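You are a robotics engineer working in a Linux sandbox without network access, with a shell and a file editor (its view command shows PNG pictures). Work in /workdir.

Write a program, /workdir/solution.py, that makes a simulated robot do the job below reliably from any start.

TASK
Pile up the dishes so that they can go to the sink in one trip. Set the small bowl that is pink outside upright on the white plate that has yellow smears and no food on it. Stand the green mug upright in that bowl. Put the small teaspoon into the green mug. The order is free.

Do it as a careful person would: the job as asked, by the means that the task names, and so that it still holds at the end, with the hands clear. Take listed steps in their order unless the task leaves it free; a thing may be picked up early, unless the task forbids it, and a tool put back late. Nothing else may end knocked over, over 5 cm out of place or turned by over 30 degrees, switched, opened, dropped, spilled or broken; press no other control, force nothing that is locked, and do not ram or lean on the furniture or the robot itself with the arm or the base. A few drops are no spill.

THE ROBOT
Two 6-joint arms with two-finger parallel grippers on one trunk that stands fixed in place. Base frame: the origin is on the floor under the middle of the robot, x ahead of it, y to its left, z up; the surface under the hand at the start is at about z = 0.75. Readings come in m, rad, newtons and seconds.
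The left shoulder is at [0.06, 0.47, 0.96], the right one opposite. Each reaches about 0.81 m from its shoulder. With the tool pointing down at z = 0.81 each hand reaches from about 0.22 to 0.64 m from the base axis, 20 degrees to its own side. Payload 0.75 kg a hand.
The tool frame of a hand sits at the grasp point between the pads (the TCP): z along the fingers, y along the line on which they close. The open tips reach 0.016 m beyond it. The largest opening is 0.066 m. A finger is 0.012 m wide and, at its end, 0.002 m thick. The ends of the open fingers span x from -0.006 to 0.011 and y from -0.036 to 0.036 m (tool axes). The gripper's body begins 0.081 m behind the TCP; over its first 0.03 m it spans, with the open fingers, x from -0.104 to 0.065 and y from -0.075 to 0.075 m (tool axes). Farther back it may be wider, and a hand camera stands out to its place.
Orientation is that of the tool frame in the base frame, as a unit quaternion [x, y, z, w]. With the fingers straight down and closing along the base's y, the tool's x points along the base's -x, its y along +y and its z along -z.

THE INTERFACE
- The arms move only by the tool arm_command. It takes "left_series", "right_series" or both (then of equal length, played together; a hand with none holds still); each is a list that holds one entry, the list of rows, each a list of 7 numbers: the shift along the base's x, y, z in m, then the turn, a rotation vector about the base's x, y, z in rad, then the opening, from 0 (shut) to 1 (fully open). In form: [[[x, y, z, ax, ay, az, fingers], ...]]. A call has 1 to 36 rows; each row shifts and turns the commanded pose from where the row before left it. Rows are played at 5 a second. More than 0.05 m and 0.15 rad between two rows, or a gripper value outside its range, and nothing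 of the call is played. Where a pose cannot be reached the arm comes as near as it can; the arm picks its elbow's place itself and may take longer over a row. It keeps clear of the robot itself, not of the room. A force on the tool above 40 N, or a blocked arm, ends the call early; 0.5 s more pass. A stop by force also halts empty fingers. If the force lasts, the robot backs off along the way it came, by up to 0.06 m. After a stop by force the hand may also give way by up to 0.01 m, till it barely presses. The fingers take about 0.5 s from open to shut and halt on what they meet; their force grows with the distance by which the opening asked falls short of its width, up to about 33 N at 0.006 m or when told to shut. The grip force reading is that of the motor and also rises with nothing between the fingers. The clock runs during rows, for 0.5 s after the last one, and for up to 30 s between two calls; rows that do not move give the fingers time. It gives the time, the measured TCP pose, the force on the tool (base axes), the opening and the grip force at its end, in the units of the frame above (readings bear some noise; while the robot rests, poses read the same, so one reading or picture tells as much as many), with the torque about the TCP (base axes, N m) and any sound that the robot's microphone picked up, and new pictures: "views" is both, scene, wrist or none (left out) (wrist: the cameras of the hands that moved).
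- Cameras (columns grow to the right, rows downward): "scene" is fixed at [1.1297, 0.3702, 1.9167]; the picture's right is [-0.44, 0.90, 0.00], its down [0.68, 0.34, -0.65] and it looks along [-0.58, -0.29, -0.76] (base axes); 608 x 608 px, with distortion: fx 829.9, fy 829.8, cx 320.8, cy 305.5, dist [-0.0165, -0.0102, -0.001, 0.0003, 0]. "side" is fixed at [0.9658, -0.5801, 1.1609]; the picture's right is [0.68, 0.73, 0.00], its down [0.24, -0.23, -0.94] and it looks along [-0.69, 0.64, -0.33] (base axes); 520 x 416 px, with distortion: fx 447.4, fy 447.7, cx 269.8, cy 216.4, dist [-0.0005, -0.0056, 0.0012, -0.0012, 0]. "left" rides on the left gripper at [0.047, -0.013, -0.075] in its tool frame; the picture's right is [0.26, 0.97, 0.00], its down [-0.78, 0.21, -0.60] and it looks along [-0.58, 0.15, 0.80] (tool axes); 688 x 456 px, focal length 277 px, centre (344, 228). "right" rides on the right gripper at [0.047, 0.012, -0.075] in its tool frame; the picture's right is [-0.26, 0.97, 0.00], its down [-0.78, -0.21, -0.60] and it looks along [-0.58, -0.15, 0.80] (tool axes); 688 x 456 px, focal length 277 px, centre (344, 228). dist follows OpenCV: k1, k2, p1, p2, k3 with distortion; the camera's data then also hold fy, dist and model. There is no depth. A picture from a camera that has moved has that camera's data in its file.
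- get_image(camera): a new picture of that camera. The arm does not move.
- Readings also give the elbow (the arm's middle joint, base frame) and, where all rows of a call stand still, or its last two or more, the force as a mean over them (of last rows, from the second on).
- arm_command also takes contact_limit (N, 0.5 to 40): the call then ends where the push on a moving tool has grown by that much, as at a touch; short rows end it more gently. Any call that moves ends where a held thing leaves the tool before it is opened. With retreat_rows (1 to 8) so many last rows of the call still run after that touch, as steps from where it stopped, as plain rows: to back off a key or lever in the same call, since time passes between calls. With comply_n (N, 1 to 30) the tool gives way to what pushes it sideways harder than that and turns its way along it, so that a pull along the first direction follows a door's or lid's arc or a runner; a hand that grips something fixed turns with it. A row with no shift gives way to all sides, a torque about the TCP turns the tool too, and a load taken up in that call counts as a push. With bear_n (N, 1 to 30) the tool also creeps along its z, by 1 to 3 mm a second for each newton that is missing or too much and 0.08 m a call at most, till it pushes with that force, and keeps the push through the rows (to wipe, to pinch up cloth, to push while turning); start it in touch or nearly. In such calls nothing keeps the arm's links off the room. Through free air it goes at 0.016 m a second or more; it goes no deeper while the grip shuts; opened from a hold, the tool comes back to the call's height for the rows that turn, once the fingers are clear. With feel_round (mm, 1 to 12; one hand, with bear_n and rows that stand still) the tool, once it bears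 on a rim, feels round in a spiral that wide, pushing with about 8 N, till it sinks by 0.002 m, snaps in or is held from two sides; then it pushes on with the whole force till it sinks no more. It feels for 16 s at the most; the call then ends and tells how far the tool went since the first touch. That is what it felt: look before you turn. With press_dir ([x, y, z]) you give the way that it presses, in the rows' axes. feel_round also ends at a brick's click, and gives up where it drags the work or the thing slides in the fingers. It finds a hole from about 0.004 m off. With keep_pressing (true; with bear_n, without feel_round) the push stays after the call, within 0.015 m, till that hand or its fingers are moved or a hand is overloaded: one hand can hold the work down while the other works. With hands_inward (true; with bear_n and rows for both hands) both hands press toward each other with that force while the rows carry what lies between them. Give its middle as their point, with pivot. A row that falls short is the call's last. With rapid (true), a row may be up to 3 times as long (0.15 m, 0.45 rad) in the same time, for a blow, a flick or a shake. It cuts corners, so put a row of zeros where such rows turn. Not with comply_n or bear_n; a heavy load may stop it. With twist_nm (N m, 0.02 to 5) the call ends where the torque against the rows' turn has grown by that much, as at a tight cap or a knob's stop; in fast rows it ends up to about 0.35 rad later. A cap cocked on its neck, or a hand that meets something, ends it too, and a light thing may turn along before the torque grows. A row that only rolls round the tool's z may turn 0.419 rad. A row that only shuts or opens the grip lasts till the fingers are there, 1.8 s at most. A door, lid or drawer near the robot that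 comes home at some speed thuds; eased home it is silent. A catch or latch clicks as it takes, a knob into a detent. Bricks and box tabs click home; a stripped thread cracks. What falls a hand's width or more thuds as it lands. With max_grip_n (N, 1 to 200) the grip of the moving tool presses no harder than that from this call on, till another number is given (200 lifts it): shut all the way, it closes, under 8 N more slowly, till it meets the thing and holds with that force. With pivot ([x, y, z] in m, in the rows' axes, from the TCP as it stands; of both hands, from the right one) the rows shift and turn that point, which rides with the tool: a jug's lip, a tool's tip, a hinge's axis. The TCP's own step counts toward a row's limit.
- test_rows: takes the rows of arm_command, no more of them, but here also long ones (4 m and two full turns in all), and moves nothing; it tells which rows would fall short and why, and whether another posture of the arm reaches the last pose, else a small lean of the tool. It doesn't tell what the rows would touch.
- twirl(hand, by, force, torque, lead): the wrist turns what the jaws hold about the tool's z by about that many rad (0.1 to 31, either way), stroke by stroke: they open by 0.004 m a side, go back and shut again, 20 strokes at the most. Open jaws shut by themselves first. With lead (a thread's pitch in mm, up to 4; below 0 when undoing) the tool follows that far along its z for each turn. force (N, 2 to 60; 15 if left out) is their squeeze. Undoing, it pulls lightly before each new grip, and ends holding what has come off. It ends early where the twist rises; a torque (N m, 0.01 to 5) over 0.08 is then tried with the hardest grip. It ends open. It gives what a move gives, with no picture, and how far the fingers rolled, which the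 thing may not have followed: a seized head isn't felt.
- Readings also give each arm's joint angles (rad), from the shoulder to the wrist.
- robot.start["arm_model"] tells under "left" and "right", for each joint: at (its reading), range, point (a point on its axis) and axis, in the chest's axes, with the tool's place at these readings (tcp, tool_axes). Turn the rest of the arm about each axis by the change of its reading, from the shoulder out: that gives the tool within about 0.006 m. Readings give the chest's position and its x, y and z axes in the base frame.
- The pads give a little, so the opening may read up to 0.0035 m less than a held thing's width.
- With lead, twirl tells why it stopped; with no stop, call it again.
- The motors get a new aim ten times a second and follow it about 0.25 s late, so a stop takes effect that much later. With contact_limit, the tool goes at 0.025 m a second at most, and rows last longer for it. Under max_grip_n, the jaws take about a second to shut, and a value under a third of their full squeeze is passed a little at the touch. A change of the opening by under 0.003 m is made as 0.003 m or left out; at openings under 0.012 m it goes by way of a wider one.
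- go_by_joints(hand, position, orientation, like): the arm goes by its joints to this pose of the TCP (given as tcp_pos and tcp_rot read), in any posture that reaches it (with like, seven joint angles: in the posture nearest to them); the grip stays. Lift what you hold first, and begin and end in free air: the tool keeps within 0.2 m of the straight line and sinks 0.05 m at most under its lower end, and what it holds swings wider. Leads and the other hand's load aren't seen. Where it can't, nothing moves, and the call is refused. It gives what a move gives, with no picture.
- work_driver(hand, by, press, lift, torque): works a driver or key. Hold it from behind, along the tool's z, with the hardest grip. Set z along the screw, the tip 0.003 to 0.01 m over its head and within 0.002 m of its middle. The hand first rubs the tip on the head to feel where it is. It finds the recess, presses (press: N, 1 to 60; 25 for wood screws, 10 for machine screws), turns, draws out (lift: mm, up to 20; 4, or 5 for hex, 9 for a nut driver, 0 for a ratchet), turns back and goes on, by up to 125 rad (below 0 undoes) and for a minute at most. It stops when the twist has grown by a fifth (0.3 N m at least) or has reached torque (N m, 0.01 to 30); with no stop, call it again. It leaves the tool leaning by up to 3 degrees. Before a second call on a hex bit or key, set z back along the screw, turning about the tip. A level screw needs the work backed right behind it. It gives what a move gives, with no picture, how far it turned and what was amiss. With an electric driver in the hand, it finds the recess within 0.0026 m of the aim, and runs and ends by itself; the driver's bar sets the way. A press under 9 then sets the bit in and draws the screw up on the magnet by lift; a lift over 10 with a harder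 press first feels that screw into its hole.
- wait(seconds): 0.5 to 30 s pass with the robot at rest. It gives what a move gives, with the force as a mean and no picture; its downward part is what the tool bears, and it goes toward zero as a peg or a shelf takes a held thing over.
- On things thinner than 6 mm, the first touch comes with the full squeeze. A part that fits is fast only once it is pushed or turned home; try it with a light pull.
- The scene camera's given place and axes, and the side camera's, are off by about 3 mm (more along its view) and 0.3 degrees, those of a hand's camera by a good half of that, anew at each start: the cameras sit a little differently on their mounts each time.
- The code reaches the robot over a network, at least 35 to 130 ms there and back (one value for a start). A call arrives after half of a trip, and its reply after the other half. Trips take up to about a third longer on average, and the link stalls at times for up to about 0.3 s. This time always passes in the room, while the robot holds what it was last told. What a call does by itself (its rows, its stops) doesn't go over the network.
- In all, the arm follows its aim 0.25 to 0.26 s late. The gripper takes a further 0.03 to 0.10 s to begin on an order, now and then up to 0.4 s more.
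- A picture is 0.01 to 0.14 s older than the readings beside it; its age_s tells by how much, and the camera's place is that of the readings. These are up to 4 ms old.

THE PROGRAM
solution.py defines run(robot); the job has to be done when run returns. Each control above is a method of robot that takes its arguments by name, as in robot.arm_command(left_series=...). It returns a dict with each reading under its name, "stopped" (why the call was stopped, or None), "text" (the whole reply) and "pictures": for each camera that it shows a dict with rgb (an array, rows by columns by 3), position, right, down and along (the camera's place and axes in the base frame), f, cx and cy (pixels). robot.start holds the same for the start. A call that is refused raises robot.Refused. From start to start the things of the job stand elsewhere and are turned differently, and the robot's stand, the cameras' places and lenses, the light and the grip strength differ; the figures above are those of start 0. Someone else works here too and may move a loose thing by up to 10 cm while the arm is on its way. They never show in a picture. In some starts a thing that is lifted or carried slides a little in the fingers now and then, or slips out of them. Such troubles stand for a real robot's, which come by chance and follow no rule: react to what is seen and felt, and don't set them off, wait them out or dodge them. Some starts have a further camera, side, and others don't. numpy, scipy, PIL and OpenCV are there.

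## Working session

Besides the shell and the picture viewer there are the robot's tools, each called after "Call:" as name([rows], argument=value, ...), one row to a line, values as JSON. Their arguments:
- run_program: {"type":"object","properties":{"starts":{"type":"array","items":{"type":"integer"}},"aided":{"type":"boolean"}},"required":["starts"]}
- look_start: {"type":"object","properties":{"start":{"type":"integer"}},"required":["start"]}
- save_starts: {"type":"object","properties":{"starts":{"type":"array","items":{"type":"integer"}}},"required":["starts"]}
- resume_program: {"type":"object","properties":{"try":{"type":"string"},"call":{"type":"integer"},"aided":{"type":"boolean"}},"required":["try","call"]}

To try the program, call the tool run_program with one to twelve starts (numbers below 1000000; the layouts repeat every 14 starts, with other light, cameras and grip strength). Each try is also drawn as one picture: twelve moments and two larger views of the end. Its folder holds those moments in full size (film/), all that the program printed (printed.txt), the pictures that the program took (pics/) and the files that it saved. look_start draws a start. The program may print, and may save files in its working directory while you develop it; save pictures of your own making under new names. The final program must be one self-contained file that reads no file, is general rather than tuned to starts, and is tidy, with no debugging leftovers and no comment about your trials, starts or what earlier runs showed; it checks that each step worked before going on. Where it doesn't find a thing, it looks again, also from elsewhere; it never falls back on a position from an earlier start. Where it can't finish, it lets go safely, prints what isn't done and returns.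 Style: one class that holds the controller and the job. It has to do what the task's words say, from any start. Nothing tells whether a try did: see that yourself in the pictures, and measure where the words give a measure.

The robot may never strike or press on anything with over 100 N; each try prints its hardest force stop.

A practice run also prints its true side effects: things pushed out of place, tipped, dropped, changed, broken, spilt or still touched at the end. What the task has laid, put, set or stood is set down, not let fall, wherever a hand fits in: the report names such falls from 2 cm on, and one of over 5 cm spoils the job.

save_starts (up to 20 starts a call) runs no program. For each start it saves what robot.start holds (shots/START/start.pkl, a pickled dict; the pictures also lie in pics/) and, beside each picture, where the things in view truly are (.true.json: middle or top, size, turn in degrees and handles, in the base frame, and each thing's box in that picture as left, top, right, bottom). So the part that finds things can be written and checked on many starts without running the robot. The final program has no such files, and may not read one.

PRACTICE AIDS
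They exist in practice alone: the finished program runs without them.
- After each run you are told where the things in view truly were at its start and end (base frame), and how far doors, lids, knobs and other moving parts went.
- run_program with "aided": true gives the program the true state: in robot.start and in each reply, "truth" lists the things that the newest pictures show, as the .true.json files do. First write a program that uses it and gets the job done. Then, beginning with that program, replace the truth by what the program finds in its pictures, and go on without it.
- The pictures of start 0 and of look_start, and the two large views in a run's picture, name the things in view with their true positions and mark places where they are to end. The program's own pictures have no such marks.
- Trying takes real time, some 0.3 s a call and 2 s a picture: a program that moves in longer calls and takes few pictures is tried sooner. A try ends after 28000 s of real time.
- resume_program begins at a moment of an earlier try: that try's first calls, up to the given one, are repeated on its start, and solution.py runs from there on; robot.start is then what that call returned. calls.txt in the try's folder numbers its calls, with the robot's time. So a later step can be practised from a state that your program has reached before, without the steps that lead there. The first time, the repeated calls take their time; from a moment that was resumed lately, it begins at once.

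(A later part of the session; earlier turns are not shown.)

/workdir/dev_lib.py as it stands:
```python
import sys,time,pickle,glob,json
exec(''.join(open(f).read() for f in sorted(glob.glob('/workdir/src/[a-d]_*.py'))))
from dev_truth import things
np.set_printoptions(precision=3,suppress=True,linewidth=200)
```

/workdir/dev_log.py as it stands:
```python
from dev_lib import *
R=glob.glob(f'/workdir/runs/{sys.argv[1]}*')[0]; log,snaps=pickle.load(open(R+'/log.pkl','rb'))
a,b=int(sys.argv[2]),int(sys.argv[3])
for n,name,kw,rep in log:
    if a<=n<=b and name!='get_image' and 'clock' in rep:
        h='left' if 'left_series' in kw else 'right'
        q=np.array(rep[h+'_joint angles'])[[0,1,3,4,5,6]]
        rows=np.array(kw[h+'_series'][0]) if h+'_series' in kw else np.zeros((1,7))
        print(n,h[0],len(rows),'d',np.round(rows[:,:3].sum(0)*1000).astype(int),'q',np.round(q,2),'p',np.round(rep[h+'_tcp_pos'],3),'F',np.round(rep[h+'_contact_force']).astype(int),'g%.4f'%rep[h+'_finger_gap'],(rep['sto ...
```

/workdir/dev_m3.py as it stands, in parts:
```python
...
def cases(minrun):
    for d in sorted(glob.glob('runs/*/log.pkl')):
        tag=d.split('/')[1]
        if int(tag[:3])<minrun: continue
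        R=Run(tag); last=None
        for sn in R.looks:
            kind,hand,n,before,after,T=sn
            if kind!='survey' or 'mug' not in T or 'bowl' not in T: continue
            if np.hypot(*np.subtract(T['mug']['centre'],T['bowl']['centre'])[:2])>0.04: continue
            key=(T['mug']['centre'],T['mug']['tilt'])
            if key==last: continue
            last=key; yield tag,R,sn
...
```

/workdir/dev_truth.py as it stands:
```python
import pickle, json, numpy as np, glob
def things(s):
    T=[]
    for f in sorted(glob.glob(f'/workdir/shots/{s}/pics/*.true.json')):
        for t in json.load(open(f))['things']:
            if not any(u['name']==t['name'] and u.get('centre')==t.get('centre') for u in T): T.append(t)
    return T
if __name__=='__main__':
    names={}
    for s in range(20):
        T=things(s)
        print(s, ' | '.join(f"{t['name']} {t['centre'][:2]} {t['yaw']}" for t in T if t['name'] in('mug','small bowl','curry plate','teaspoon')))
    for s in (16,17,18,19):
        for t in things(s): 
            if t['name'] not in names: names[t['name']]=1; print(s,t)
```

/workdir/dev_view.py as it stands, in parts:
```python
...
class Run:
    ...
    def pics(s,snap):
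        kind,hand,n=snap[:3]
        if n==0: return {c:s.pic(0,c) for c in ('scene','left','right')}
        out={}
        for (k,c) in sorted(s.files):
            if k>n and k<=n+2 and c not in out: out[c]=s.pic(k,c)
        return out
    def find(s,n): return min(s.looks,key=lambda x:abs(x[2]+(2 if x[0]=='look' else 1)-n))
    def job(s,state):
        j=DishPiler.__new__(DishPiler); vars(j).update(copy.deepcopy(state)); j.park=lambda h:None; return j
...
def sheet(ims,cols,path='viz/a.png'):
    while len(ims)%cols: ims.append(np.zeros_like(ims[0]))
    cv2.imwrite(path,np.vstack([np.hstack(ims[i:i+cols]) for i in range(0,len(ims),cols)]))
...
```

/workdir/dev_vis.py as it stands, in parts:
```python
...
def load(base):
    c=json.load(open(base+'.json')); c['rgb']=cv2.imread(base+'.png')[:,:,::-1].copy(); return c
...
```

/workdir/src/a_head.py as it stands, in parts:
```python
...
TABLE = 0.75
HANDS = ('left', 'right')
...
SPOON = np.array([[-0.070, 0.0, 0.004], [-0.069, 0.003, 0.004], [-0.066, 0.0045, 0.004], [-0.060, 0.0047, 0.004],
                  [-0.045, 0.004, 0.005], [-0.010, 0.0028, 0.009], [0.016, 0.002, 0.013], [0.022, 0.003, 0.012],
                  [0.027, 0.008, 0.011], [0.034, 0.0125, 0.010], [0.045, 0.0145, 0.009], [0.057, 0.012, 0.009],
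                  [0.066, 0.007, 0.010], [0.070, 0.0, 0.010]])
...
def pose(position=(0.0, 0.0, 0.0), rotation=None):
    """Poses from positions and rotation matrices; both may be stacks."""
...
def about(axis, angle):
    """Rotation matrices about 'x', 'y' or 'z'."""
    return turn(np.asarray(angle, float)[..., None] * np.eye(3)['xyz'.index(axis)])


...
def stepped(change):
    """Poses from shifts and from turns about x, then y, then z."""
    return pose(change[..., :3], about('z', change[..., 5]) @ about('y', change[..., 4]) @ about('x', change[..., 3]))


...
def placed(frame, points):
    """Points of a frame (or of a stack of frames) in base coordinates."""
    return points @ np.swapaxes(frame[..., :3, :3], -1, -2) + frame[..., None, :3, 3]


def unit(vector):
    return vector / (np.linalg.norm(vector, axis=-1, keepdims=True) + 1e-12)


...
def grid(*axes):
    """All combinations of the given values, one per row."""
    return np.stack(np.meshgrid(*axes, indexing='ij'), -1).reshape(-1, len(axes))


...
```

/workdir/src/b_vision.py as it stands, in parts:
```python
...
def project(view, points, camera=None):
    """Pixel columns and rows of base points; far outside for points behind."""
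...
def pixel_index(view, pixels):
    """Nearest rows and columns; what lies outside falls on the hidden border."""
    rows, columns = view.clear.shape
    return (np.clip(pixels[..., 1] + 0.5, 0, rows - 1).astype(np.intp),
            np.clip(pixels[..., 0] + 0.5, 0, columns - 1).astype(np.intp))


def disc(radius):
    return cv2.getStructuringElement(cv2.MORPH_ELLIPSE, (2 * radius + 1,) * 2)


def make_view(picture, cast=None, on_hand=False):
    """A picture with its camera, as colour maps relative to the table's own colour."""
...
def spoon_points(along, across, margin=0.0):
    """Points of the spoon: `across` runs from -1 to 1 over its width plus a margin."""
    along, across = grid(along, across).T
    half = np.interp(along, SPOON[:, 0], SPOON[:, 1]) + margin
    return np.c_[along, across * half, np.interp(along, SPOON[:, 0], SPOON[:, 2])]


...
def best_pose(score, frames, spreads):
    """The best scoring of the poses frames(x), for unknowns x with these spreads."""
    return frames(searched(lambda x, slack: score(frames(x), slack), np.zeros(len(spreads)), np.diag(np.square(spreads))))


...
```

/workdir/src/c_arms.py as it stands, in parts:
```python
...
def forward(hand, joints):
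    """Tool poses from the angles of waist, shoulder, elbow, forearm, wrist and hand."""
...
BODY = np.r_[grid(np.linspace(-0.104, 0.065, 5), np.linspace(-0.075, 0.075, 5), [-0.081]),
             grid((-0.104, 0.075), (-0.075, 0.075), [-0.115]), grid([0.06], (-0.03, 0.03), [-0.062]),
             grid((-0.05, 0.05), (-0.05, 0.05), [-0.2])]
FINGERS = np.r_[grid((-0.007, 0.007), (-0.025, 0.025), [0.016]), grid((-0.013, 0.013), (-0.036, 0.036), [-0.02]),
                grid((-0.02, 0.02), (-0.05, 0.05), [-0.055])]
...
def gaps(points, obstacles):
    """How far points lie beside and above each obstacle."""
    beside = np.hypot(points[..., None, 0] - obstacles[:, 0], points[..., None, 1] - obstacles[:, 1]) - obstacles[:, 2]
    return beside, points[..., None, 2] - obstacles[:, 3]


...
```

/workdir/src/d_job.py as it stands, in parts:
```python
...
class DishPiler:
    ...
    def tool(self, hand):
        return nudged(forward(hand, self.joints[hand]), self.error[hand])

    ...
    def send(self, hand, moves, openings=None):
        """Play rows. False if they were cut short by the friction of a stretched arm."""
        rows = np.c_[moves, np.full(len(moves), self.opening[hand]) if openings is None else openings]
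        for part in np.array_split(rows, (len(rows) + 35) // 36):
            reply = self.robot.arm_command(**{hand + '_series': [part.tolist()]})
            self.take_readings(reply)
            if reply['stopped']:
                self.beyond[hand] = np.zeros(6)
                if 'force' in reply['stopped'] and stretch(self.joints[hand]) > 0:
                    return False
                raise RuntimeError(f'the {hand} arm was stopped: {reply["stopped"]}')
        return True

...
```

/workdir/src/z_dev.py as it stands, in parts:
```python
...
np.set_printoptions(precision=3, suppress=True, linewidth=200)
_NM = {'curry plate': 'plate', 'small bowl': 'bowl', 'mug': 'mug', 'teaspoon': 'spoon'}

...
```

```bash
cd /workdir; cat > dev_m5.py <<'E'
from dev_lib import *
for d in sorted(glob.glob('runs/*/log.pkl')):
    if int(d.split('/')[1][:3])<int(sys.argv[1]): continue
    log=pickle.load(open(d,'rb'))[0]; rows=[]
    for n,name,kw,rep in log:
        T=rep.get('truth'); T=T.get('things') if isinstance(T,dict) else T
        D={t['name']:t for t in T or [] if t['name']=='small bowl' or (t['name']=='mug' and not(abs(t['yaw']-110)<0.2 and t['centre'][0]>0.6))}
        if len(D)<2 or name!='arm_command' or 'clock' not in rep: continue
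        h='left' if 'left_series' in kw else 'right'
        m,b=D['mug'],D['small bowl']
        R=about('z',-np.radians(m['yaw'])); c=R@np.subtract(m['centre'],b['centre'])*1000; hh=R@np.subtract(m['handles'][0],m['centre'])*1000
        g=R@(np.array(rep[h+'_tcp_pos'])-placed(pose(m['centre'],R.T),np.array([[-.019,0,0]]))[0])
        rows.append((n,rep[h+'_finger_gap'],c,hh,m['tilt'],np.degrees(np.arctan2(g[1],g[0])),np.hypot(*g[:2]),g[2]))
    for i in range(3,len(rows)-1):
        if rows[i-1][1]<0.012 and rows[i][1]>0.02 and np.hypot(*rows[i][2][:2])<30 and rows[i-1][7]<0.065 and rows[i-1][6]<0.06 and rows[i-1][7]>0:
            f=lambda r:'[%2.0f %2.0f %2.0f h%2.0f T%2d]'%(*r[2],r[3][2],r[4])
            print(d[5:-8].replace('_start','_'),rows[i][0],'side %4.0f'%rows[i-1][5],*[f(rows[k]) for k in (i-5,i-2,i-1,i,i+1)])
E
python dev_m5.py 12; python dev_log.py 013_start35 120 129
```

```text
012_1 60 side  -77 [ 9 -5 53 h 5 T 4] [ 9 -3 36 h 5 T 4] [ 8 -3 35 h 5 T 5] [ 7  0 35 h 4 T 4] [ 7  0 35 h 4 T 5]
012_2 60 side  102 [12 -2 43 h 9 T 2] [10  1 35 h 9 T 3] [ 9  0 35 h 9 T 4] [ 9  0 35 h 9 T 4] [ 9  0 35 h 9 T 4]
012_2 143 side -137 [ 9  0 35 h 9 T 4] [ 9  0 35 h 9 T 4] [ 9  0 35 h 9 T 4] [ 9  0 35 h 9 T 5] [ 9  0 35 h 9 T 5]
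012_4 76 side -171 [13 -3 42 h 8 T 2] [10 -1 35 h 8 T 2] [10 -1 35 h 9 T 3] [10 -1 35 h 9 T 3] [10 -1 35 h 9 T 3]
012_4 153 side  179 [10 -1 35 h 9 T 3] [10 -1 35 h 9 T 3] [10 -1 35 h 9 T 3] [10 -1 35 h 9 T 3] [10 -1 35 h 9 T 3]
012_6 71 side  155 [ 8 -2 42 h10 T 3] [10 -3 36 h 9 T 4] [10 -3 36 h10 T 5] [11  5 34 h13 T18] [11  5 34 h13 T18]
012_6 108 side -153 [12  2 46 h10 T 3] [ 9  1 35 h10 T 3] [10 -0 35 h10 T 3] [ 9  0 35 h10 T 3] [ 9  0 35 h10 T 3]
012_6 184 side   39 [ 9  0 35 h10 T 3] [ 9  0 35 h10 T 3] [ 9  0 35 h10 T 3] [ 9  0 35 h10 T 3] [ 9  0 35 h10 T 3]
012_7 67 side  115 [10 -2 45 h 8 T 3] [ 8 -2 36 h 7 T 3] [ 9 -3 35 h 8 T 4] [ 9 -3 35 h 8 T 4] [ 9 -3 35 h 8 T 4]
012_7 215 side  108 [ 9 -3 35 h 8 T 4] [ 9 -3 35 h 8 T 4] [ 9 -1 35 h 8 T 4] [ 9  0 35 h 9 T 6] [ 9  2 35 h 9 T 9]
012_8 82 side  -72 [ 5 -1 45 h 5 T 3] [ 7 -0 35 h 5 T 4] [ 8 -0 35 h 3 T 5] [ 7 -0 35 h 3 T 5] [ 7 -0 35 h 3 T 5]
012_8 326 side   39 [ 9 -0 35 h 6 T 2] [ 8 -0 35 h 6 T 2] [10 -3 34 h11 T 6] [11 -0 34 h14 T 6] [11 -0 34 h14 T 6]
013_28 63 side -116 [ 9 -3 40 h 6 T 3] [ 7 -2 35 h 6 T 3] [ 7 -2 35 h 6 T 3] [ 7 -1 35 h 6 T 3] [ 7 -1 35 h 6 T 3]
013_28 128 side   72 [ 7 -1 41 h 6 T 3] [ 7 -0 35 h 6 T 4] [ 7 -0 35 h 6 T 4] [ 7 -0 35 h 6 T 4] [ 7 -0 35 h 6 T 4]
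013_28 234 side   49 [12  1 45 h 8 T 2] [ 9  2 35 h 8 T 2] [ 9  3 35 h 8 T 2] [10  1 35 h 9 T 1] [10  1 35 h 9 T 1]
013_30 68 side  103 [13 -1 44 h 6 T 2] [10  0 36 h 8 T 4] [ 9  1 35 h 9 T 6] [ 9  1 35 h10 T 6] [ 9  1 35 h10 T 6]
013_30 136 side   55 [10  1 39 h 7 T 2] [ 9  0 35 h 7 T 4] [ 9  0 35 h 8 T 4] [ 9  1 35 h 8 T 4] [ 9  1 35 h 8 T 4]
013_30 180 side -104 [ 9  1 35 h 8 T 4] [ 9  1 35 h 8 T 4] [ 9  1 35 h 8 T 4] [ 9  1 35 h 8 T 4] [ 9  1 35 h 8 T 4]
013_31 74 side  -51 [ 7 -0 40 h 6 T 4] [ 8 -0 35 h 4 T 4] [ 8 -0 35 h 4 T 4] [ 8  1 35 h 4 T 4] [ 8  1 35 h 4 T 4]
013_31 103 side   87 [10  1 56 h 7 T 2] [ 9  1 38 h 7 T 2] [ 9  0 36 h 7 T 3] [ 9  1 35 h 8 T 3] [ 9  1 35 h 8 T 3]
013_31 166 side  113 [12  6 38 h 6 T 3] [11  5 35 h 7 T 4] [ 9  5 35 h10 T 6] [11  1 34 h15 T 9] [11  1 34 h15 T 9]
013_31 287 side   86 [10 -3 38 h 6 T 2] [ 9 -2 35 h 7 T 2] [ 8 -2 35 h 7 T 2] [ 8 -2 35 h 7 T 2] [ 8 -2 35 h 7 T 2]
013_31 361 side   25 [ 8 -2 35 h 7 T 2] [ 8 -2 35 h 7 T 2] [ 8 -2 35 h 7 T 2] [ 8 -2 35 h 8 T 0] [ 9 -1 35 h 8 T 0]
013_31 397 side   55 [12  3 40 h 6 T 3] [10  2 35 h 6 T 4] [10  2 35 h 6 T 4] [10  1 34 h12 T 5] [10  1 34 h12 T 5]
013_32 69 side  -72 [ 9 -1 39 h 6 T 2] [ 9  0 35 h 7 T 1] [ 9  1 35 h 8 T 1] [ 9  1 35 h 8 T 1] [ 9  1 35 h 8 T 1]
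013_32 145 side   44 [ 9  1 35 h 8 T 1] [ 9  1 35 h 8 T 1] [ 9  1 35 h 8 T 1] [ 9  1 35 h 8 T 1] [ 9  1 35 h 8 T 1]
013_33 72 side  108 [13 -1 45 h11 T 4] [12 -1 34 h11 T 4] [11 -2 34 h11 T 4] [11 -1 33 h18 T11] [11 -1 33 h18 T11]
013_33 103 side  -48 [ 8 -6 41 h 5 T 3] [ 8 -2 35 h 5 T 3] [ 8 -2 35 h 5 T 3] [ 8 -2 35 h 5 T 3] [ 8 -2 35 h 5 T 3]
013_33 145 side  -32 [18 -4 35 h 4 T 4] [17 -1 31 h 4 T 5] [17 -1 31 h 4 T 5] [13 -3 33 h11 T 5] [11 -1 34 h14 T 8]
013_33 241 side  -54 [ 9  1 39 h 4 T 4] [ 7  0 35 h 4 T 4] [ 7  0 35 h 4 T 4] [ 7  0 35 h 5 T 4] [ 7  0 35 h 5 T 4]
013_35 63 side  113 [10 -1 38 h 7 T 2] [ 8 -1 35 h 7 T 3] [ 9  0 35 h 7 T 3] [ 9  0 35 h 7 T 3] [ 9  0 35 h 7 T 3]
013_35 128 side  123 [ 9  1 35 h 7 T 6] [ 9  2 35 h 8 T 8] [10  4 34 h12 T16] [11  5 34 h13 T19] [11  5 34 h13 T19]
013_36 69 side  -68 [ 9 -2 39 h 6 T 3] [ 9 -2 35 h 5 T 4] [ 8 -2 35 h 5 T 5] [ 9 -2 35 h 5 T 5] [ 9 -2 35 h 5 T 5]
013_36 85 side  -83 [ 9 -2 35 h 5 T 5] [ 9 -2 35 h 8 T28] [ 9 -2 35 h 8 T28] [ 9 -2 35 h 8 T28] [ 9 -2 35 h 8 T28]
013_38 72 side  -66 [10 -0 39 h 9 T 3] [ 9 -1 35 h 9 T 5] [ 9 -1 35 h 9 T 6] [ 9 -1 35 h 9 T 6] [ 9 -1 35 h 9 T 6]
013_39 67 side -161 [ 8 -1 43 h 6 T 3] [ 8 -2 35 h 6 T 2] [ 9  2 35 h 9 T 2] [ 9  2 35 h 9 T 3] [ 9  2 35 h 9 T 3]
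013_39 103 side   48 [ 7  2 41 h 7 T 2] [ 8  1 35 h 6 T 4] [ 8  2 35 h 6 T 4] [ 8  2 35 h 6 T 4] [ 8  2 35 h 6 T 4]
013_39 143 side  -43 [ 8  2 35 h 6 T 4] [ 8  2 35 h 6 T 4] [ 8  2 35 h 6 T 4] [ 8  1 35 h 6 T 4] [ 8  1 35 h 6 T 4]
013_40 81 side  -99 [ 9  1 39 h 5 T 4] [ 8  2 35 h 5 T 6] [ 8  1 35 h 5 T10] [ 8  1 35 h 5 T10] [ 8  1 35 h 5 T10]
013_40 120 side -149 [ 8  1 35 h 5 T10] [ 8  1 35 h 5 T10] [ 8  1 35 h 5 T10] [ 8  1 35 h 5 T10] [ 8  1 35 h 5 T10]
013_41 70 side -142 [11  1 41 h 6 T 3] [10  1 35 h 7 T 4] [10  1 35 h 7 T 4] [ 8  1 35 h 8 T 5] [ 8  1 35 h 8 T 5]
013_41 167 side  -41 [ 8  1 35 h 8 T 5] [ 8  1 35 h 8 T 5] [ 8  1 35 h 8 T 5] [ 8  1 35 h 8 T 5] [ 8  1 35 h 8 T 5]
120 r 2 d [-1  5 -5] q [0.72 0.5  1.62 0.74 1.48 0.83] p [ 0.264 -0.112  0.903] F [ -9 -10   2] g0.0073 
123 r 4 d [  4  -4 -13] q [0.72 0.53 1.62 0.74 1.48 0.81] p [ 0.266 -0.112  0.891] F [-5 -4  4] g0.0073 
124 r 2 d [ 0  0 -4] q [0.71 0.54 1.62 0.74 1.46 0.8 ] p [ 0.268 -0.111  0.887] F [0 0 5] g0.0073 
125 r 2 d [ 0  0 -4] q [0.71 0.54 1.62 0.75 1.46 0.8 ] p [ 0.268 -0.112  0.884] F [2 2 5] g0.0073 
126 r 2 d [ 0  0 -4] q [0.71 0.55 1.63 0.75 1.45 0.79] p [ 0.268 -0.111  0.882] F [2 2 7] g0.0073 
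127 r 2 d [ 0  0 -4] q [0.71 0.56 1.63 0.75 1.44 0.78] p [ 0.268 -0.111  0.878] F [1 1 6] g0.0073 
128 r 5 d [0 0 0] q [0.71 0.56 1.63 0.75 1.44 0.78] p [ 0.267 -0.112  0.874] F [0 0 2] g0.0297 
129 r 8 d [ 1 -2 63] q [0.71 0.48 1.6  0.74 1.53 0.86] p [ 0.268 -0.114  0.921] F [ 0  2 -8] g0.0297 
```

```bash
cd /workdir; cat dev_s7.py; python - <<'E'
from dev_view import *
R=Run('013_start35'); print(R.find(118)[5]['spoon'])
E
```

```text
from dev_view import *
import os
if not os.path.exists('viz/held.pkl'):
    H=[]
    for t in ['012_start1','012_start2','012_start4','012_start6','012_start7','012_start8']:
        R=Run(t)
        for s in R.looks:
            kind,hand,n,before,after,truth=s
            if kind=='look' and after['held'] and after['held'].name=='spoon':
                P=R.pics(s); j=R.job(after)
                H.append((t,n+2,hand,P,j.tool(hand),j.tool(hand)@np.linalg.inv(forward(hand,j.joints[hand])),after['held'].pose,j.gap[hand],truth['spoon'],after['casts']))
    pickle.dump(H,open('viz/held.pkl','wb'))
H=pickle.load(open('viz/held.pkl','rb'))
def bare(v):
    c=np.zeros_like(v.clear); c[2:-2,2:-2]=True
    return SimpleNamespace(**{**vars(v),'clear':c,'open_to':{'dark':c},'votes':{}})
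def views(h):
    t,n,hand,P,tool,fix,inh,gap,truth,casts=h
    w=bare(make_view(P[hand],casts[hand])); w.camera=fix@w.camera
    return w,bare(make_view(P['scene'],casts['scene']))
def fit(w,s,tool,guess,gap,piv=0.25):
    tip=placed(tool,np.array([[0,0,0.012]]))[0]; x=guess[:3,0]; y=tool[:3,1]; y=unit(y-x*(y@x)); axis=placed(guess,np.array([[0,0,0.006]]))[0]
    pinch=pose(axis+x*((tip-axis)@x),np.c_[x,y,np.cross(x,y)]); rest=np.linalg.inv(pinch)@guess
    def F(x): return pinch@stepped(x)@rest
    def score(x,slack):
        f=F(x); a,b=spoon_edges(w,f,slack); c,d=spoon_edges(s,shifted(f,x[:,6:]),(slack+1)//2)
        return (a-0.3*b)/500+(c-0.3*d)/200
    S=np.array([0.007,0.0012,0.003,1.0 if gap<0.003 else 0.15,piv,0.03,0.003,0.003,0.003])
    x=searched(score,np.zeros(9),np.diag(S**2)); f=F(x[:6] if 0 else x[None])[0]
    return f,x,spoon_edges(w,f,2),spoon_edges(s,shifted(f,x[6:]),1),pinch,rest
stepped0=stepped
def stepped(c): return pose(c[...,:3],about('z',c[...,5])@about('y',c[...,4])@about('x',c[...,3]))
if __name__=='__main__':
    rng=np.random.default_rng(0); ims=[]
    for h in H:
        t,n,hand,P,tool,fix,inh,gap,truth,casts=h; w,s=views(h); g=tool@inh
        f,x,a,b,pinch,rest=fit(w,s,tool,g,gap); tip=lambda f:placed(f,SPOON[-1:])[0]
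        errs=[]
        for p in (-0.5,-0.25,0.25,0.5):
            g2=pinch@stepped(np.array([rng.normal()*0.005,0,0,0,p,0]))@np.linalg.inv(pinch)@f
            errs.append(np.linalg.norm(tip(fit(w,s,tool,g2,gap)[0])-tip(f))*1000)
        c=placed(f,np.array([[0,0,.007]]))[0]
        print(t[4:],n,'g%.4f'%gap,np.round(x*[1e3,1e3,1e3,57,57,57,1e3,1e3,1e3]).astype(int),'w%.2f s%.2f'%(a[0]/a[1],b[0]/b[1]),'err',np.round((c-truth['centre'])*1000).astype(int),'re',np.round(errs).astype(int))
        if tool[2,3]>0.95 or len(ims)<3:
            A=np.ascontiguousarray(P[hand]['rgb'][:,:,::-1]); B=cv2.resize(np.ascontiguousarray(P['scene']['rgb'][:,:,::-1]),None,fx=2,fy=2,interpolation=cv2.INTER_CUBIC)
            Q=spoon_points(np.arange(-.07,.0701,.005),(-1,1))
            for u in project(w,placed(f,Q)): cv2.circle(A,tuple(int(round(k)) for k in u),1,(255,255,0),-1)
            U=project(s,placed(shifted(f,x[6:]),Q[::3]))*2+0.5
            for u in U: cv2.circle(B,tuple(int(round(k)) for k in u),1,(255,255,0),-1)
            ims.append(np.vstack([A[:400,240:460],cv2.getRectSubPix(B,(220,220),tuple(map(float,U.mean(0))))]))
    sheet([np.clip(i*1.3,0,255).astype(np.uint8) for i in ims[:16]],8)
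{'name': 'teaspoon', 'centre': [0.254, -0.101, 0.955], 'size': [0.14, 0.029, 0.014], 'yaw': 127.0, 'tilt': 96, 'foot_top_z': [0.884, 1.026], 'handles': [[0.255, -0.102, 0.974]]}
```

```bash
cd /workdir; cat > dev_h1.py <<'E'
from dev_view import *
import os
if not os.path.exists('viz/held2.pkl'):
    H=[]
    for d in sorted(glob.glob('runs/*/log.pkl')):
        t=d.split('/')[1]
        if int(t[:3])<12: continue
        R=Run(t); bg=None
        for s in R.looks:
            kind,hand,n,before,after,truth=s
            if kind=='survey': bg=R.pics(s)['scene']
            if kind=='look' and after['held'] and after['held'].name=='spoon':
                P=R.pics(s); j=R.job(after)
                eb=placed(j.things['bowl'],np.array([[0,0,.031]]))[0]-truth['bowl']['centre']
                H.append(dict(tag=t,n=n+2,hand=hand,P=P,bg=bg,tool=j.tool(hand),fix=j.tool(hand)@np.linalg.inv(forward(hand,j.joints[hand])),inh=after['held'].pose,gap=j.gap[hand],truth=truth['spoon'],casts=after['casts'],shift=eb,things=after['things']))
    pickle.dump(H,open('viz/held2.pkl','wb'))
H=pickle.load(open('viz/held2.pkl','rb'))
if __name__=='__main__':
    ims=[]; print(len(H)); seen=set()
    for h in H:
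        g=h['tool']@h['inh']
        if g[2,3]<0.95 or h['tag'] in seen: continue
        seen.add(h['tag'])
        v=make_view(h['P']['scene'],h['casts']['scene']); b=make_view(h['bg'],h['casts']['scene'])
        d=v.maps['dark']-b.maps['dark']; c=project(v,g[None,:3,3])[0]
        rgb=np.clip(h['P']['scene']['rgb'][:,:,::-1]*(150/np.percentile(h['P']['scene']['rgb'],70)),0,255).astype(np.uint8)
        D=np.clip(128-d*300,0,255).astype(np.uint8); D=np.dstack([D]*3)
        ims.append(np.vstack([cv2.resize(cv2.getRectSubPix(x,(100,130),tuple(map(float,c))),None,fx=2,fy=2,interpolation=cv2.INTER_CUBIC) for x in (rgb,D)]))
    sheet(ims[:16],8)
E
python dev_h1.py
```

```text
107
```

View /workdir/viz/a.png

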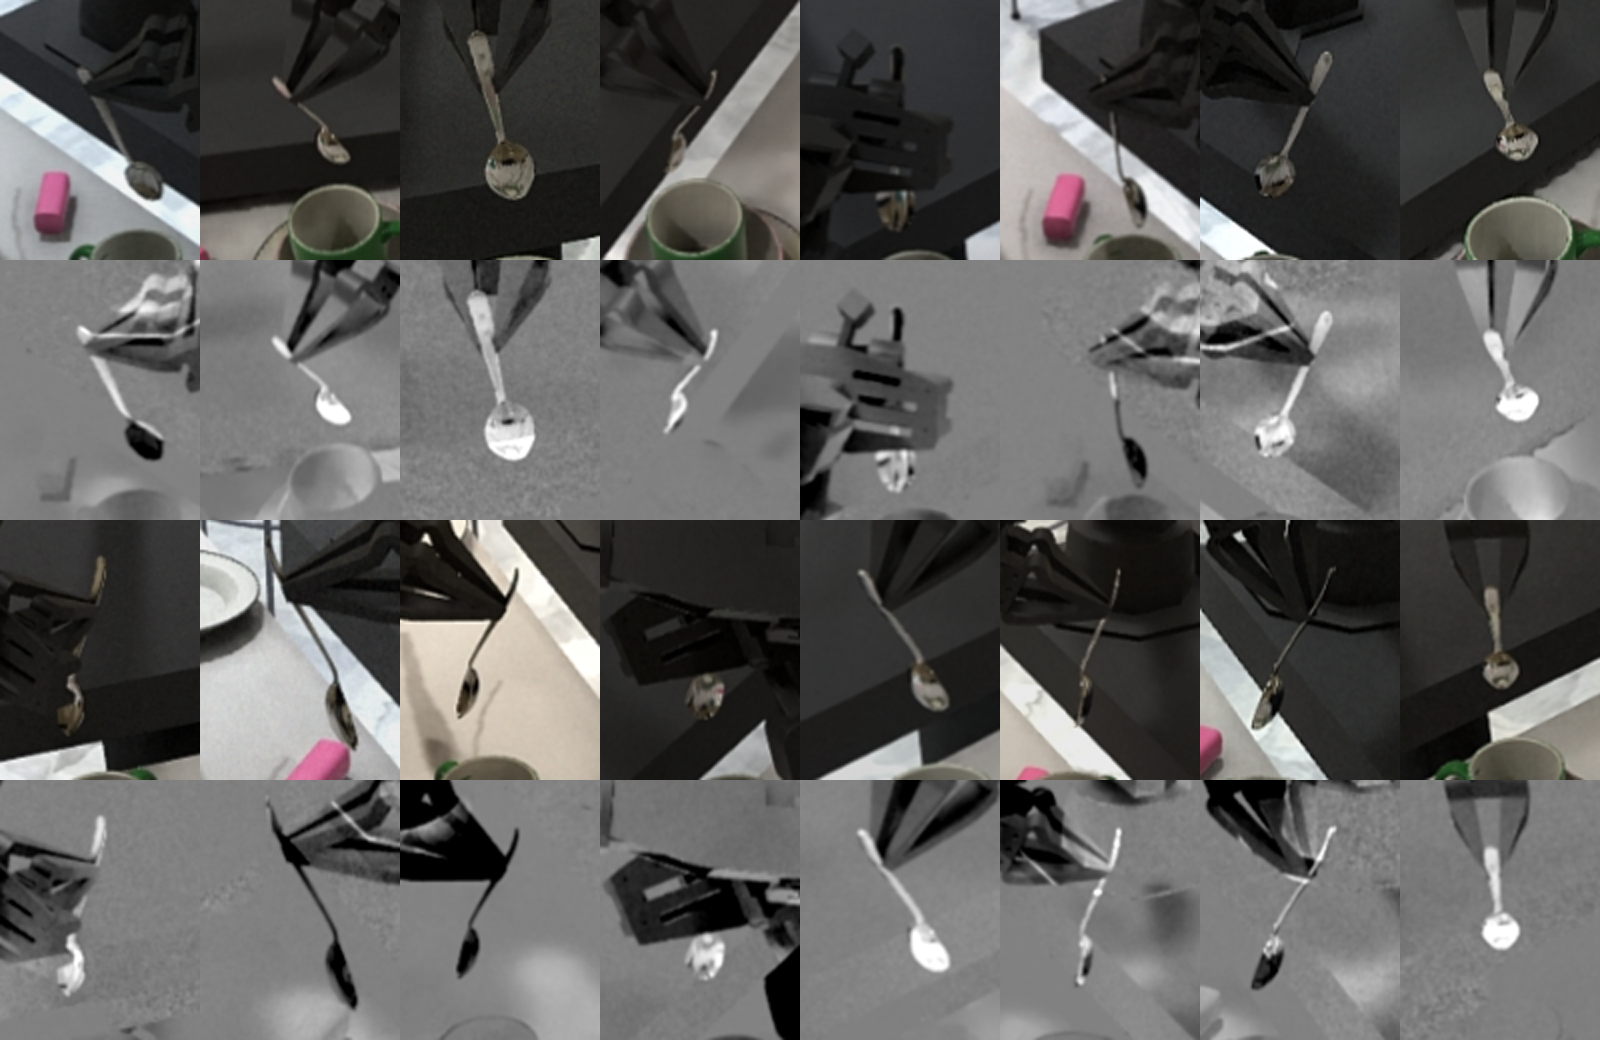

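```bash
cd /workdir; cat > dev_h2.py <<'E'
from dev_h1 import *
def held_spoon_evidence(view, change, frames):
    along=np.arange(-0.068,0.0681,0.004)
    pixels=project(view,placed(frames,spoon_points(along,(-1,0,1)))).reshape(frames.shape[:-2]+(-1,3,2))
    mid=pixels[...,1,:]; way=unit(mid[...,-1:,:]-mid[...,:1,:]); normal=np.stack([-way[...,1],way[...,0]],-1)
    scale=view.fx/np.linalg.norm(frames[...,:3,3]-view.camera[:3,3],axis=-1)[...,None]
    half=np.abs(((pixels[...,2,:]-mid)*normal).sum(-1))
    thick=np.interp(along,(0.02,0.035),(0.001,0.005))*scale
    half=(np.maximum(half,thick)+2.5)[...,None]
    def at(p): return map_coordinates(change,[p[...,1],p[...,0]],order=1)
    on,left,right=at(mid),at(mid-half*normal),at(mid+half*normal)
    ridge=np.clip((np.abs(on)-np.maximum(np.abs(left),np.abs(right)))/0.12,-0.3,1)
    return ridge@np.interp(along,(0.02,0.035),(1,2))/44
def fit(h,guess,v,d):
    tool=h['tool']; tip=placed(tool,np.array([[0,0,0.012]]))[0]; x=guess[:3,0]; y=tool[:3,1]; y=unit(y-x*(y@x)); axis=placed(guess,np.array([[0,0,0.006]]))[0]
    pinch=pose(axis+x*((tip-axis)@x),np.c_[x,y,np.cross(x,y)]); rest=np.linalg.inv(pinch)@guess
    S=np.array([0.006,0.003,0.003,0.2,0.2,0.04])
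    f=best_pose(lambda f,s:W*held_spoon_evidence(v,d,f),lambda x:pinch@stepped(x)@rest,S)
    return f,held_spoon_evidence(v,d,f),pinch
W=float(sys.argv[1]) if len(sys.argv)>1 else 0.5
if __name__=='__main__':
    rng=np.random.default_rng(0); E=[]
    for h in H:
        g=h['tool']@h['inh']
        if g[2,3]<0.9 or h['gap']<0.0007: continue
        v=make_view(h['P']['scene'],h['casts']['scene']); b=make_view(h['bg'],h['casts']['scene']); d=v.maps['dark']-b.maps['dark']
        f,sc,pinch=fit(h,g,v,d); tip=lambda f:placed(f,SPOON[-1:])[0]
        T=h['truth']; cen=lambda f:placed(f,np.array([[0,0,.007]]))[0]-h['shift']
        errs=[]
        for p in (-0.45,-0.2,0.2,0.45):
            g2=pinch@stepped(np.array([rng.normal()*0.005,0,0,0,p,0]))@np.linalg.inv(pinch)@f
            errs.append(np.linalg.norm((tip(fit(h,g2,v,d)[0])-tip(f))[:2])*1000)
        ax=unit(np.subtract(T['centre'],T['handles'][0])); ang=lambda f:np.degrees(np.arccos(np.clip(ax@f[:3,0],-1,1)))
        tt=np.array(T['centre'])+0.07*ax+h['shift']; te=lambda f:np.linalg.norm((placed(f,np.array([[.07,0,.007]]))[0]-tt)[:2])*1000
        E.append((te(g),te(f),sc))
        print(h['tag'][4:],h['n'],'sc %.2f'%sc,'ang %2.0f %2.0f'%(ang(g),ang(f)),'tip %2.0f %2.0f'%(te(g),te(f)),'re',np.round(errs).astype(int))
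    E=np.array(E); print(np.sqrt((E**2).mean(0)))
E
python dev_h2.py
```

```text
start1 106 sc 0.86 ang  6  6 tip 19 19 re [3 3 3 4]
start1 109 sc 0.74 ang  5  4 tip 14 15 re [10 10  9  8]
start2 131 sc 0.81 ang  0  2 tip  4  4 re [2 3 1 3]
start2 135 sc 0.94 ang  1  4 tip  6  6 re [5 1 1 0]
start4 143 sc 1.03 ang  7 29 tip  6 43 re [10  7  1  1]
start4 146 sc 0.93 ang  4  2 tip  6  6 re [ 2 46  3  1]
start6 172 sc 0.88 ang  4  3 tip  8  5 re [6 1 2 3]
start6 176 sc 1.03 ang  3  2 tip  8  4 re [1 4 1 1]
start7 202 sc 0.46 ang  0  7 tip  6  8 re [10  2  4  5]
start7 206 sc 0.24 ang  2  4 tip  8  9 re [20 22  3 10]
start8 171 sc 0.59 ang  4  3 tip  7 17 re [3 2 5 7]
start8 175 sc 0.57 ang  5  0 tip  7 15 re [0 5 8 6]
start8 235 sc 0.56 ang  7  7 tip  8 11 re [5 1 0 3]
start8 238 sc 0.53 ang  7  8 tip  5  6 re [1 3 2 2]
start8 314 sc 0.58 ang  4  2 tip  5 12 re [0 4 1 3]
start8 318 sc 0.58 ang  4  3 tip  6 20 re [1 1 4 2]
start28 265 sc 0.48 ang 10 12 tip 19 22 re [3 3 1 6]
start28 269 sc 0.59 ang 13 10 tip 25 23 re [ 2  7  4 12]
start30 165 sc 0.87 ang  2  3 tip  9  6 re [23 16  1 10]
start30 169 sc 1.04 ang  2  4 tip  9  7 re [12 15  2  3]
start31 349 sc 0.65 ang  4  3 tip 11  3 re [0 1 0 2]
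start31 353 sc 0.66 ang  2  1 tip  9  3 re [4 3 1 5]
start32 133 sc 1.01 ang  4  3 tip  3  1 re [1 7 0 4]
start32 137 sc 0.62 ang  2  3 tip  5  5 re [2 1 2 4]
start33 318 sc 0.91 ang  1  1 tip  2  2 re [1 1 0 1]
start33 322 sc 0.90 ang  3  2 tip  7  3 re [1 6 3 2]
start35 112 sc 0.46 ang 23  5 tip 41  8 re [ 5  1  8 83]
start35 118 sc 0.43 ang 22  2 tip 40  3 re [ 4  6 57 78]
start38 98 sc 0.93 ang  1  2 tip  4  4 re [2 8 4 1]
start38 102 sc 0.94 ang  2  3 tip  1  4 re [14  7  9  5]
start39 131 sc 0.83 ang  7  1 tip 15 12 re [0 0 0 2]
start39 135 sc 0.84 ang 10  3 tip 17  8 re [0 2 2 2]
start40 109 sc 0.81 ang  2  3 tip  4 10 re [1 0 1 4]
start40 112 sc 0.76 ang  2  4 tip  1  5 re [3 3 3 4]
start41 155 sc 1.04 ang  3  3 tip  5  5 re [41 27  6  2]
start41 159 sc 1.04 ang  3  4 tip  3  4 re [39 25  2  1]
[13.386 12.413  0.782]
```

```bash
cd /workdir; grep -H SLIDE runs/01[23]*/printed.txt | sed 's/runs.//; s/.printed.txt:/ /; s/_start/_/' | cut -c1-80; python dev_view.py 013_start37 56 22 63 77; python dev_log.py 013_start37 51 58
```

```text
012_1 48 SLIDE mug [ 1. 13.  2.] g0.0053 T6 z0.900
012_1 102 SLIDE spoon [ 10. -12.   6.] g0.0018 T64 z0.887
012_2 84 SLIDE spoon [-10.  -9.   1.] g0.0041 T32 z0.797
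012_2 128 SLIDE spoon [ 1. -8. -7.] g0.0071 T72 z1.003
012_3 18 SLIDE bowl [-1.  7. -0.] g0.0096 T1 z0.833
012_3 45 SLIDE mug [ -7. -12.  11.] g0.0051 T3 z0.857
012_3 46 SLIDE mug [-11.   1.   8.] g0.0051 T4 z0.894
012_4 139 SLIDE spoon [-1.  2. 11.] g0.0065 T73 z0.997
012_8 112 SLIDE spoon [-10.   4.  -6.] g0.0013 T107 z0.800
012_8 168 SLIDE spoon [-3. -8.  0.] g0.0058 T105 z0.980
012_8 232 SLIDE spoon [-3. -8.  2.] g0.0055 T104 z0.987
012_8 253 SLIDE spoon [ 8.  6. -5.] g0.0054 T149 z0.946
012_8 325 SLIDE spoon [  8.  -4. -14.] g0.0000 T93 z0.843
013_28 152 SLIDE mug [-3.  0. -8.] g0.0062 T7 z0.826
013_28 163 SLIDE mug [  1.   2. -13.] g0.0120 T10 z0.825
013_28 167 SLIDE mug [-3. -5. 14.] g0.0060 T7 z0.801
013_28 262 SLIDE spoon [6. 9. 6.] g0.0018 T100 z0.991
013_28 270 SLIDE spoon [ -6.   2. -21.] g0.0018 T93 z0.880
013_30 163 SLIDE spoon [-7. -6.  2.] g0.0068 T73 z1.001
013_31 346 SLIDE spoon [-1.  7. -7.] g0.0067 T73 z1.003
013_33 24 SLIDE bowl [-5. -8. -1.] g0.0030 T2 z0.829
013_33 132 SLIDE mug [-1.  2.  8.] g0.0036 T4 z0.874
013_33 163 SLIDE mug [-9.  5.  4.] g0.0045 T5 z0.829
013_33 287 SLIDE spoon [ 57. -14.  74.] g0.0000 T13 z0.757
013_35 18 SLIDE bowl [-2. -5. 13.] g0.0030 T5 z0.829
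013_35 29 SLIDE bowl [-0.  5. -9.] g0.0049 T14 z0.792
013_35 30 SLIDE bowl [ 0.  3. -8.] g0.0062 T20 z0.795
013_36 51 SLIDE mug [1. 3. 8.] g0.0065 T10 z0.899
013_36 56 SLIDE mug [ 5. -7. -0.] g0.0065 T2 z0.885
013_37 18 SLIDE bowl [-4. -3. 15.] g0.0027 T9 z0.807
013_37 54 SLIDE mug [18.  7. 19.] g0.0039 T9 z0.803
013_37 58 SLIDE mug [-35. -30. 136.] g0.0000 T89 z0.781
013_39 127 SLIDE spoon [12. 11.  5.] g0.0071 T79 z1.004
013_40 25 SLIDE bowl [-6. -4.  8.] g0.0030 T6 z0.841
013_41 18 SLIDE bowl [3. 0. 7.] g0.0038 T6 z0.826
013_41 94 SLIDE spoon [-7.  1. 54.] g0.0000 T5 z0.757
013_41 153 SLIDE spoon [-3. -2. 12.] g0.0069 T74 z1.002
52 r 5 d [0 0 0] q [ 0.71  0.88  1.09  0.47  0.53 -0.66] p [0.54  0.    0.842] F [3 2 6] g0.0070 
53 r 5 d [ 3  2 51] q [ 0.71  0.86  1.08  0.43  0.58 -0.62] p [ 0.536 -0.003  0.848] F [  2   2 -13] g0.0066 
54 r 4 d [ 5  2 21] q [ 0.71  0.83  1.06  0.42  0.58 -0.61] p [0.542 0.002 0.874] F [-5 -3 -4] g0.0039 
57 r 21 d [-76 -46   8] q [ 0.73  0.58  1.42  0.39  0.63 -0.75] p [ 0.468 -0.042  0.891] F [18 17 -6] g0.0039 
58 r 21 d [-198 -151   37] q [ 0.71  0.17  1.88  0.57  0.64 -1.09] p [ 0.377 -0.114  0.944] F [-5 -4 -2] g0.0000 stopped in row 8 (
```

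View /workdir/viz/a.png

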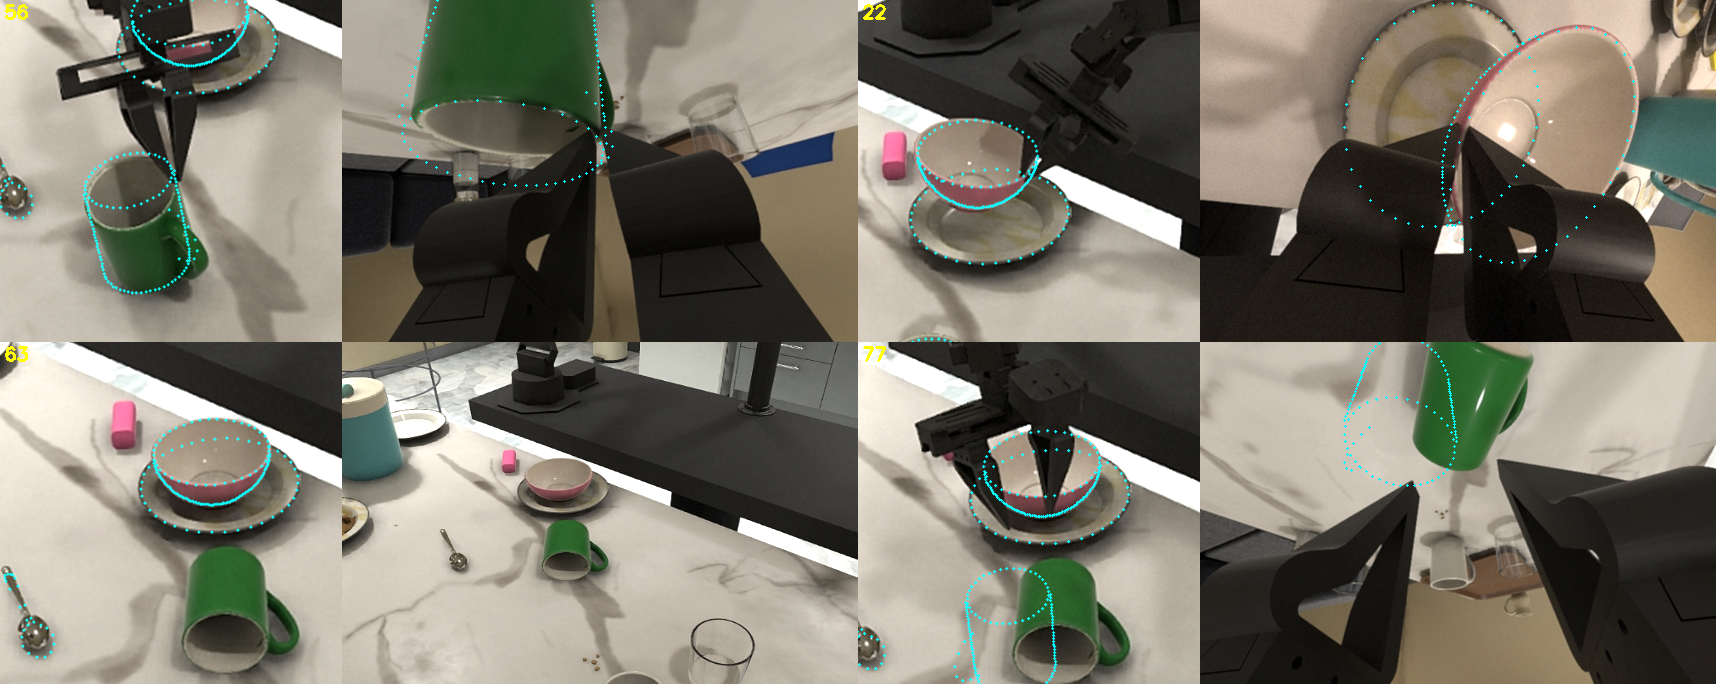

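```bash
cd /workdir; cat > dev_b1.py <<'E'
from dev_view import *
ims=[]
for s in map(int,sys.argv[1:]):
    st=pickle.load(open(f'shots/{s}/start.pkl','rb')); P=st['pictures']['scene']; v=make_view(P)
    xs,ys=np.arange(0.15,0.8,0.002),np.arange(-0.5,0.5,0.002)
    idx=pixel_index(v,project(v,grid(xs,ys,[TABLE]))); sh=(len(xs),len(ys))
    rgb=np.clip(P['rgb'][:,:,::-1]*(150/np.percentile(P['rgb'],70)),0,255).astype(np.uint8)[idx].reshape(sh+(3,))
    g=cv2.morphologyEx(v.maps['dark'],cv2.MORPH_GRADIENT,disc(1))
    e=(np.clip(g/0.2,0,1)*255).astype(np.uint8)[idx].reshape(sh)
    m=np.dstack([e,e,np.where((g>0.1)[idx].reshape(sh),255,e)]); m[v.painted['pink'][idx].reshape(sh)]=(255,0,255)
    ims.append(np.vstack([rgb,m]))
sheet(ims,3)
E
python dev_b1.py 0 5 8 17 33 40
```

```text
(no output)
```

View /workdir/viz/a.png

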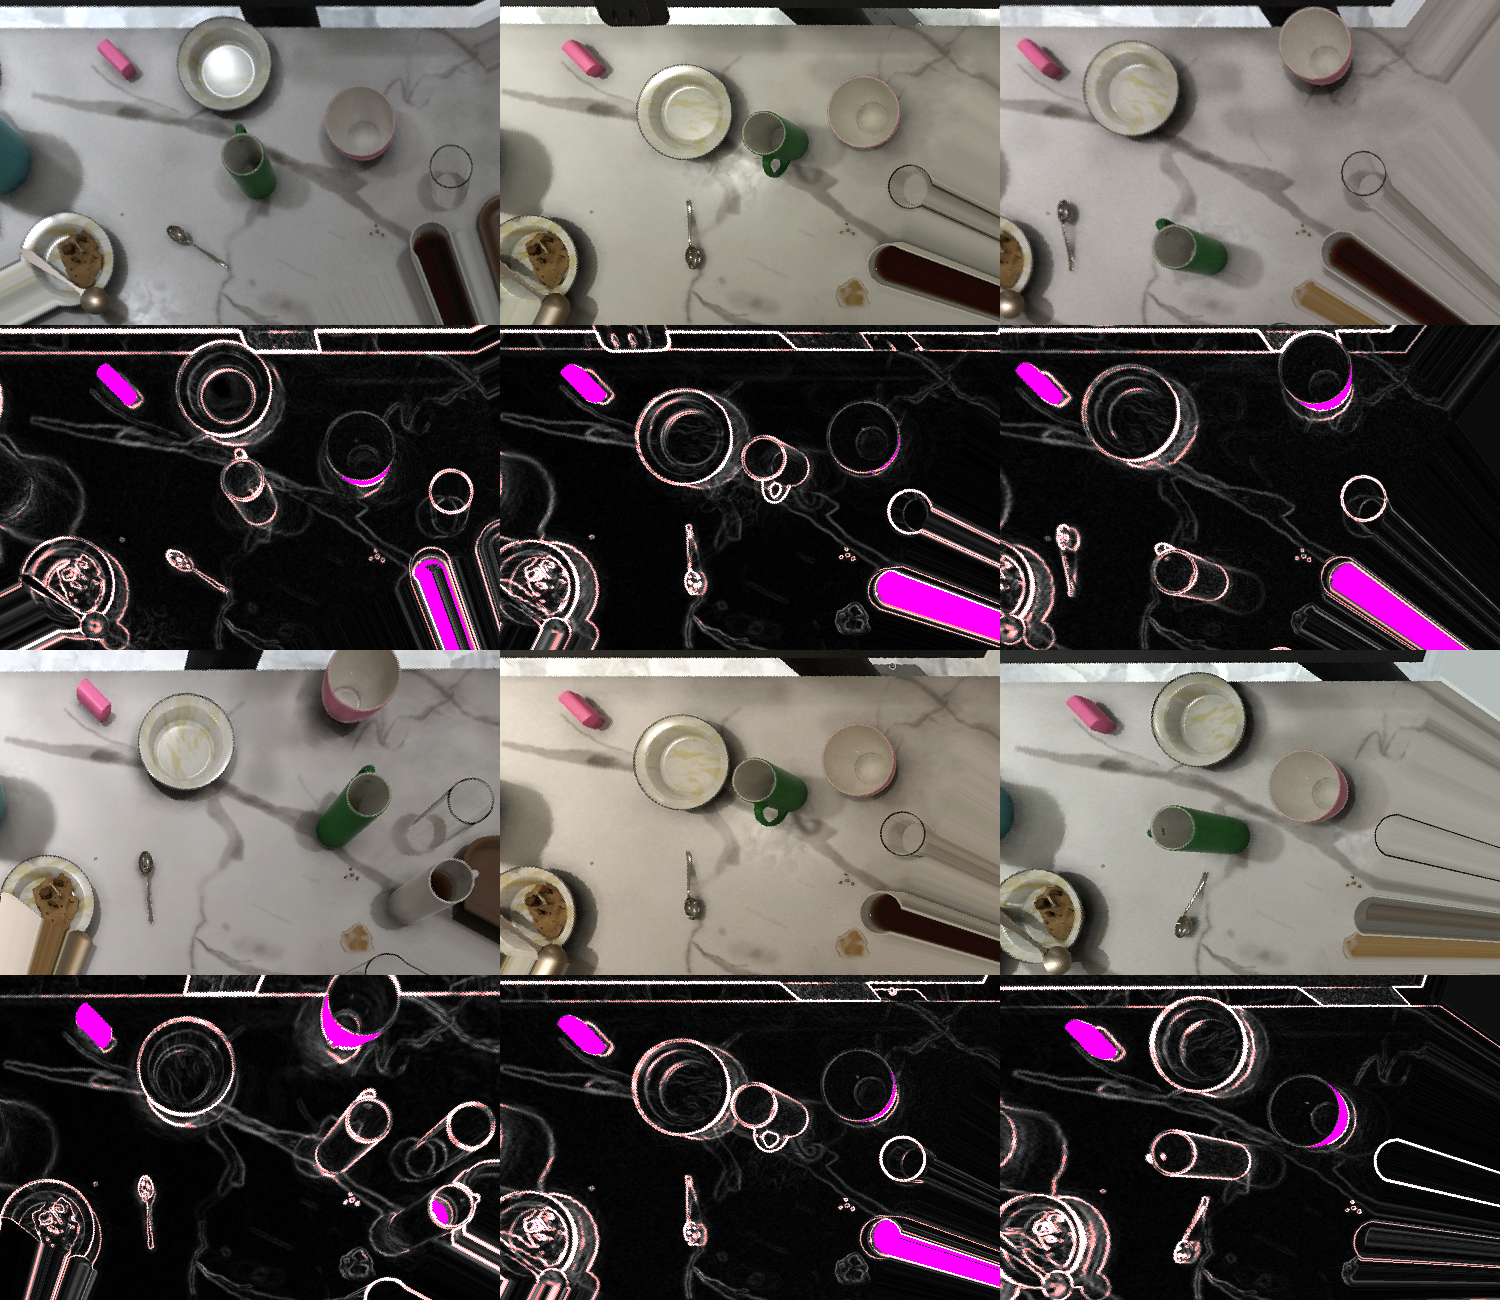

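```bash
cd /workdir; python - <<'E'
from dev_lib import *
for d in sorted(glob.glob('runs/*/log.pkl')):
    tag=d.split('/')[1]
    if int(tag[:3])<12: continue
    log=pickle.load(open(d,'rb'))[0]
    T=log[0][3]['truth']; T=T.get('things') if isinstance(T,dict) else T
    if tag=='012_start0':
        for t in T: print(t['name'],t['centre'],t['size'])
    O=[t for t in T if t['name'] not in('curry plate','small bowl','teaspoon') and not (t['name']=='mug' and abs(t['yaw']-110)>0.2) and 0.74<t['foot_top_z'][0]<0.9 and t['centre'][0]>0.15]
    obs=np.array([[*t['centre'][:2],max(t['size'][:2])/2,t['foot_top_z'][1]] for t in O]); best=np.full(len(O),9.)
    for n,name,kw,rep in log:
        if 'clock' not in rep: continue
        for h in HANDS:
            tool=pose(rep[h+'_tcp_pos'],Rotation.from_quat(rep[h+'_tcp_rot']).as_matrix())
            best=np.minimum(best,np.maximum(*gaps(placed(tool,np.r_[BODY,FINGERS]),obs)).min(0))
    print(tag,[(O[i]['name'][:8],int(best[i]*1000)) for i in np.argsort(best) if best[i]<0.05])
E
```

```text
012_start1 []
012_start2 []
012_start4 []
012_start6 []
012_start7 [('toothpic', 42)]
012_start8 []
013_start28 [('tumbler', 10), ('toothpic', 32), ('holder c', 36)]
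013_start30 []
013_start31 []
013_start32 [('tumbler', 5)]
013_start33 [('toothpic', 35), ('holder c', 35)]
013_start35 []
013_start36 []
013_start37 []
013_start38 []
013_start39 []
013_start40 []
013_start41 []
```

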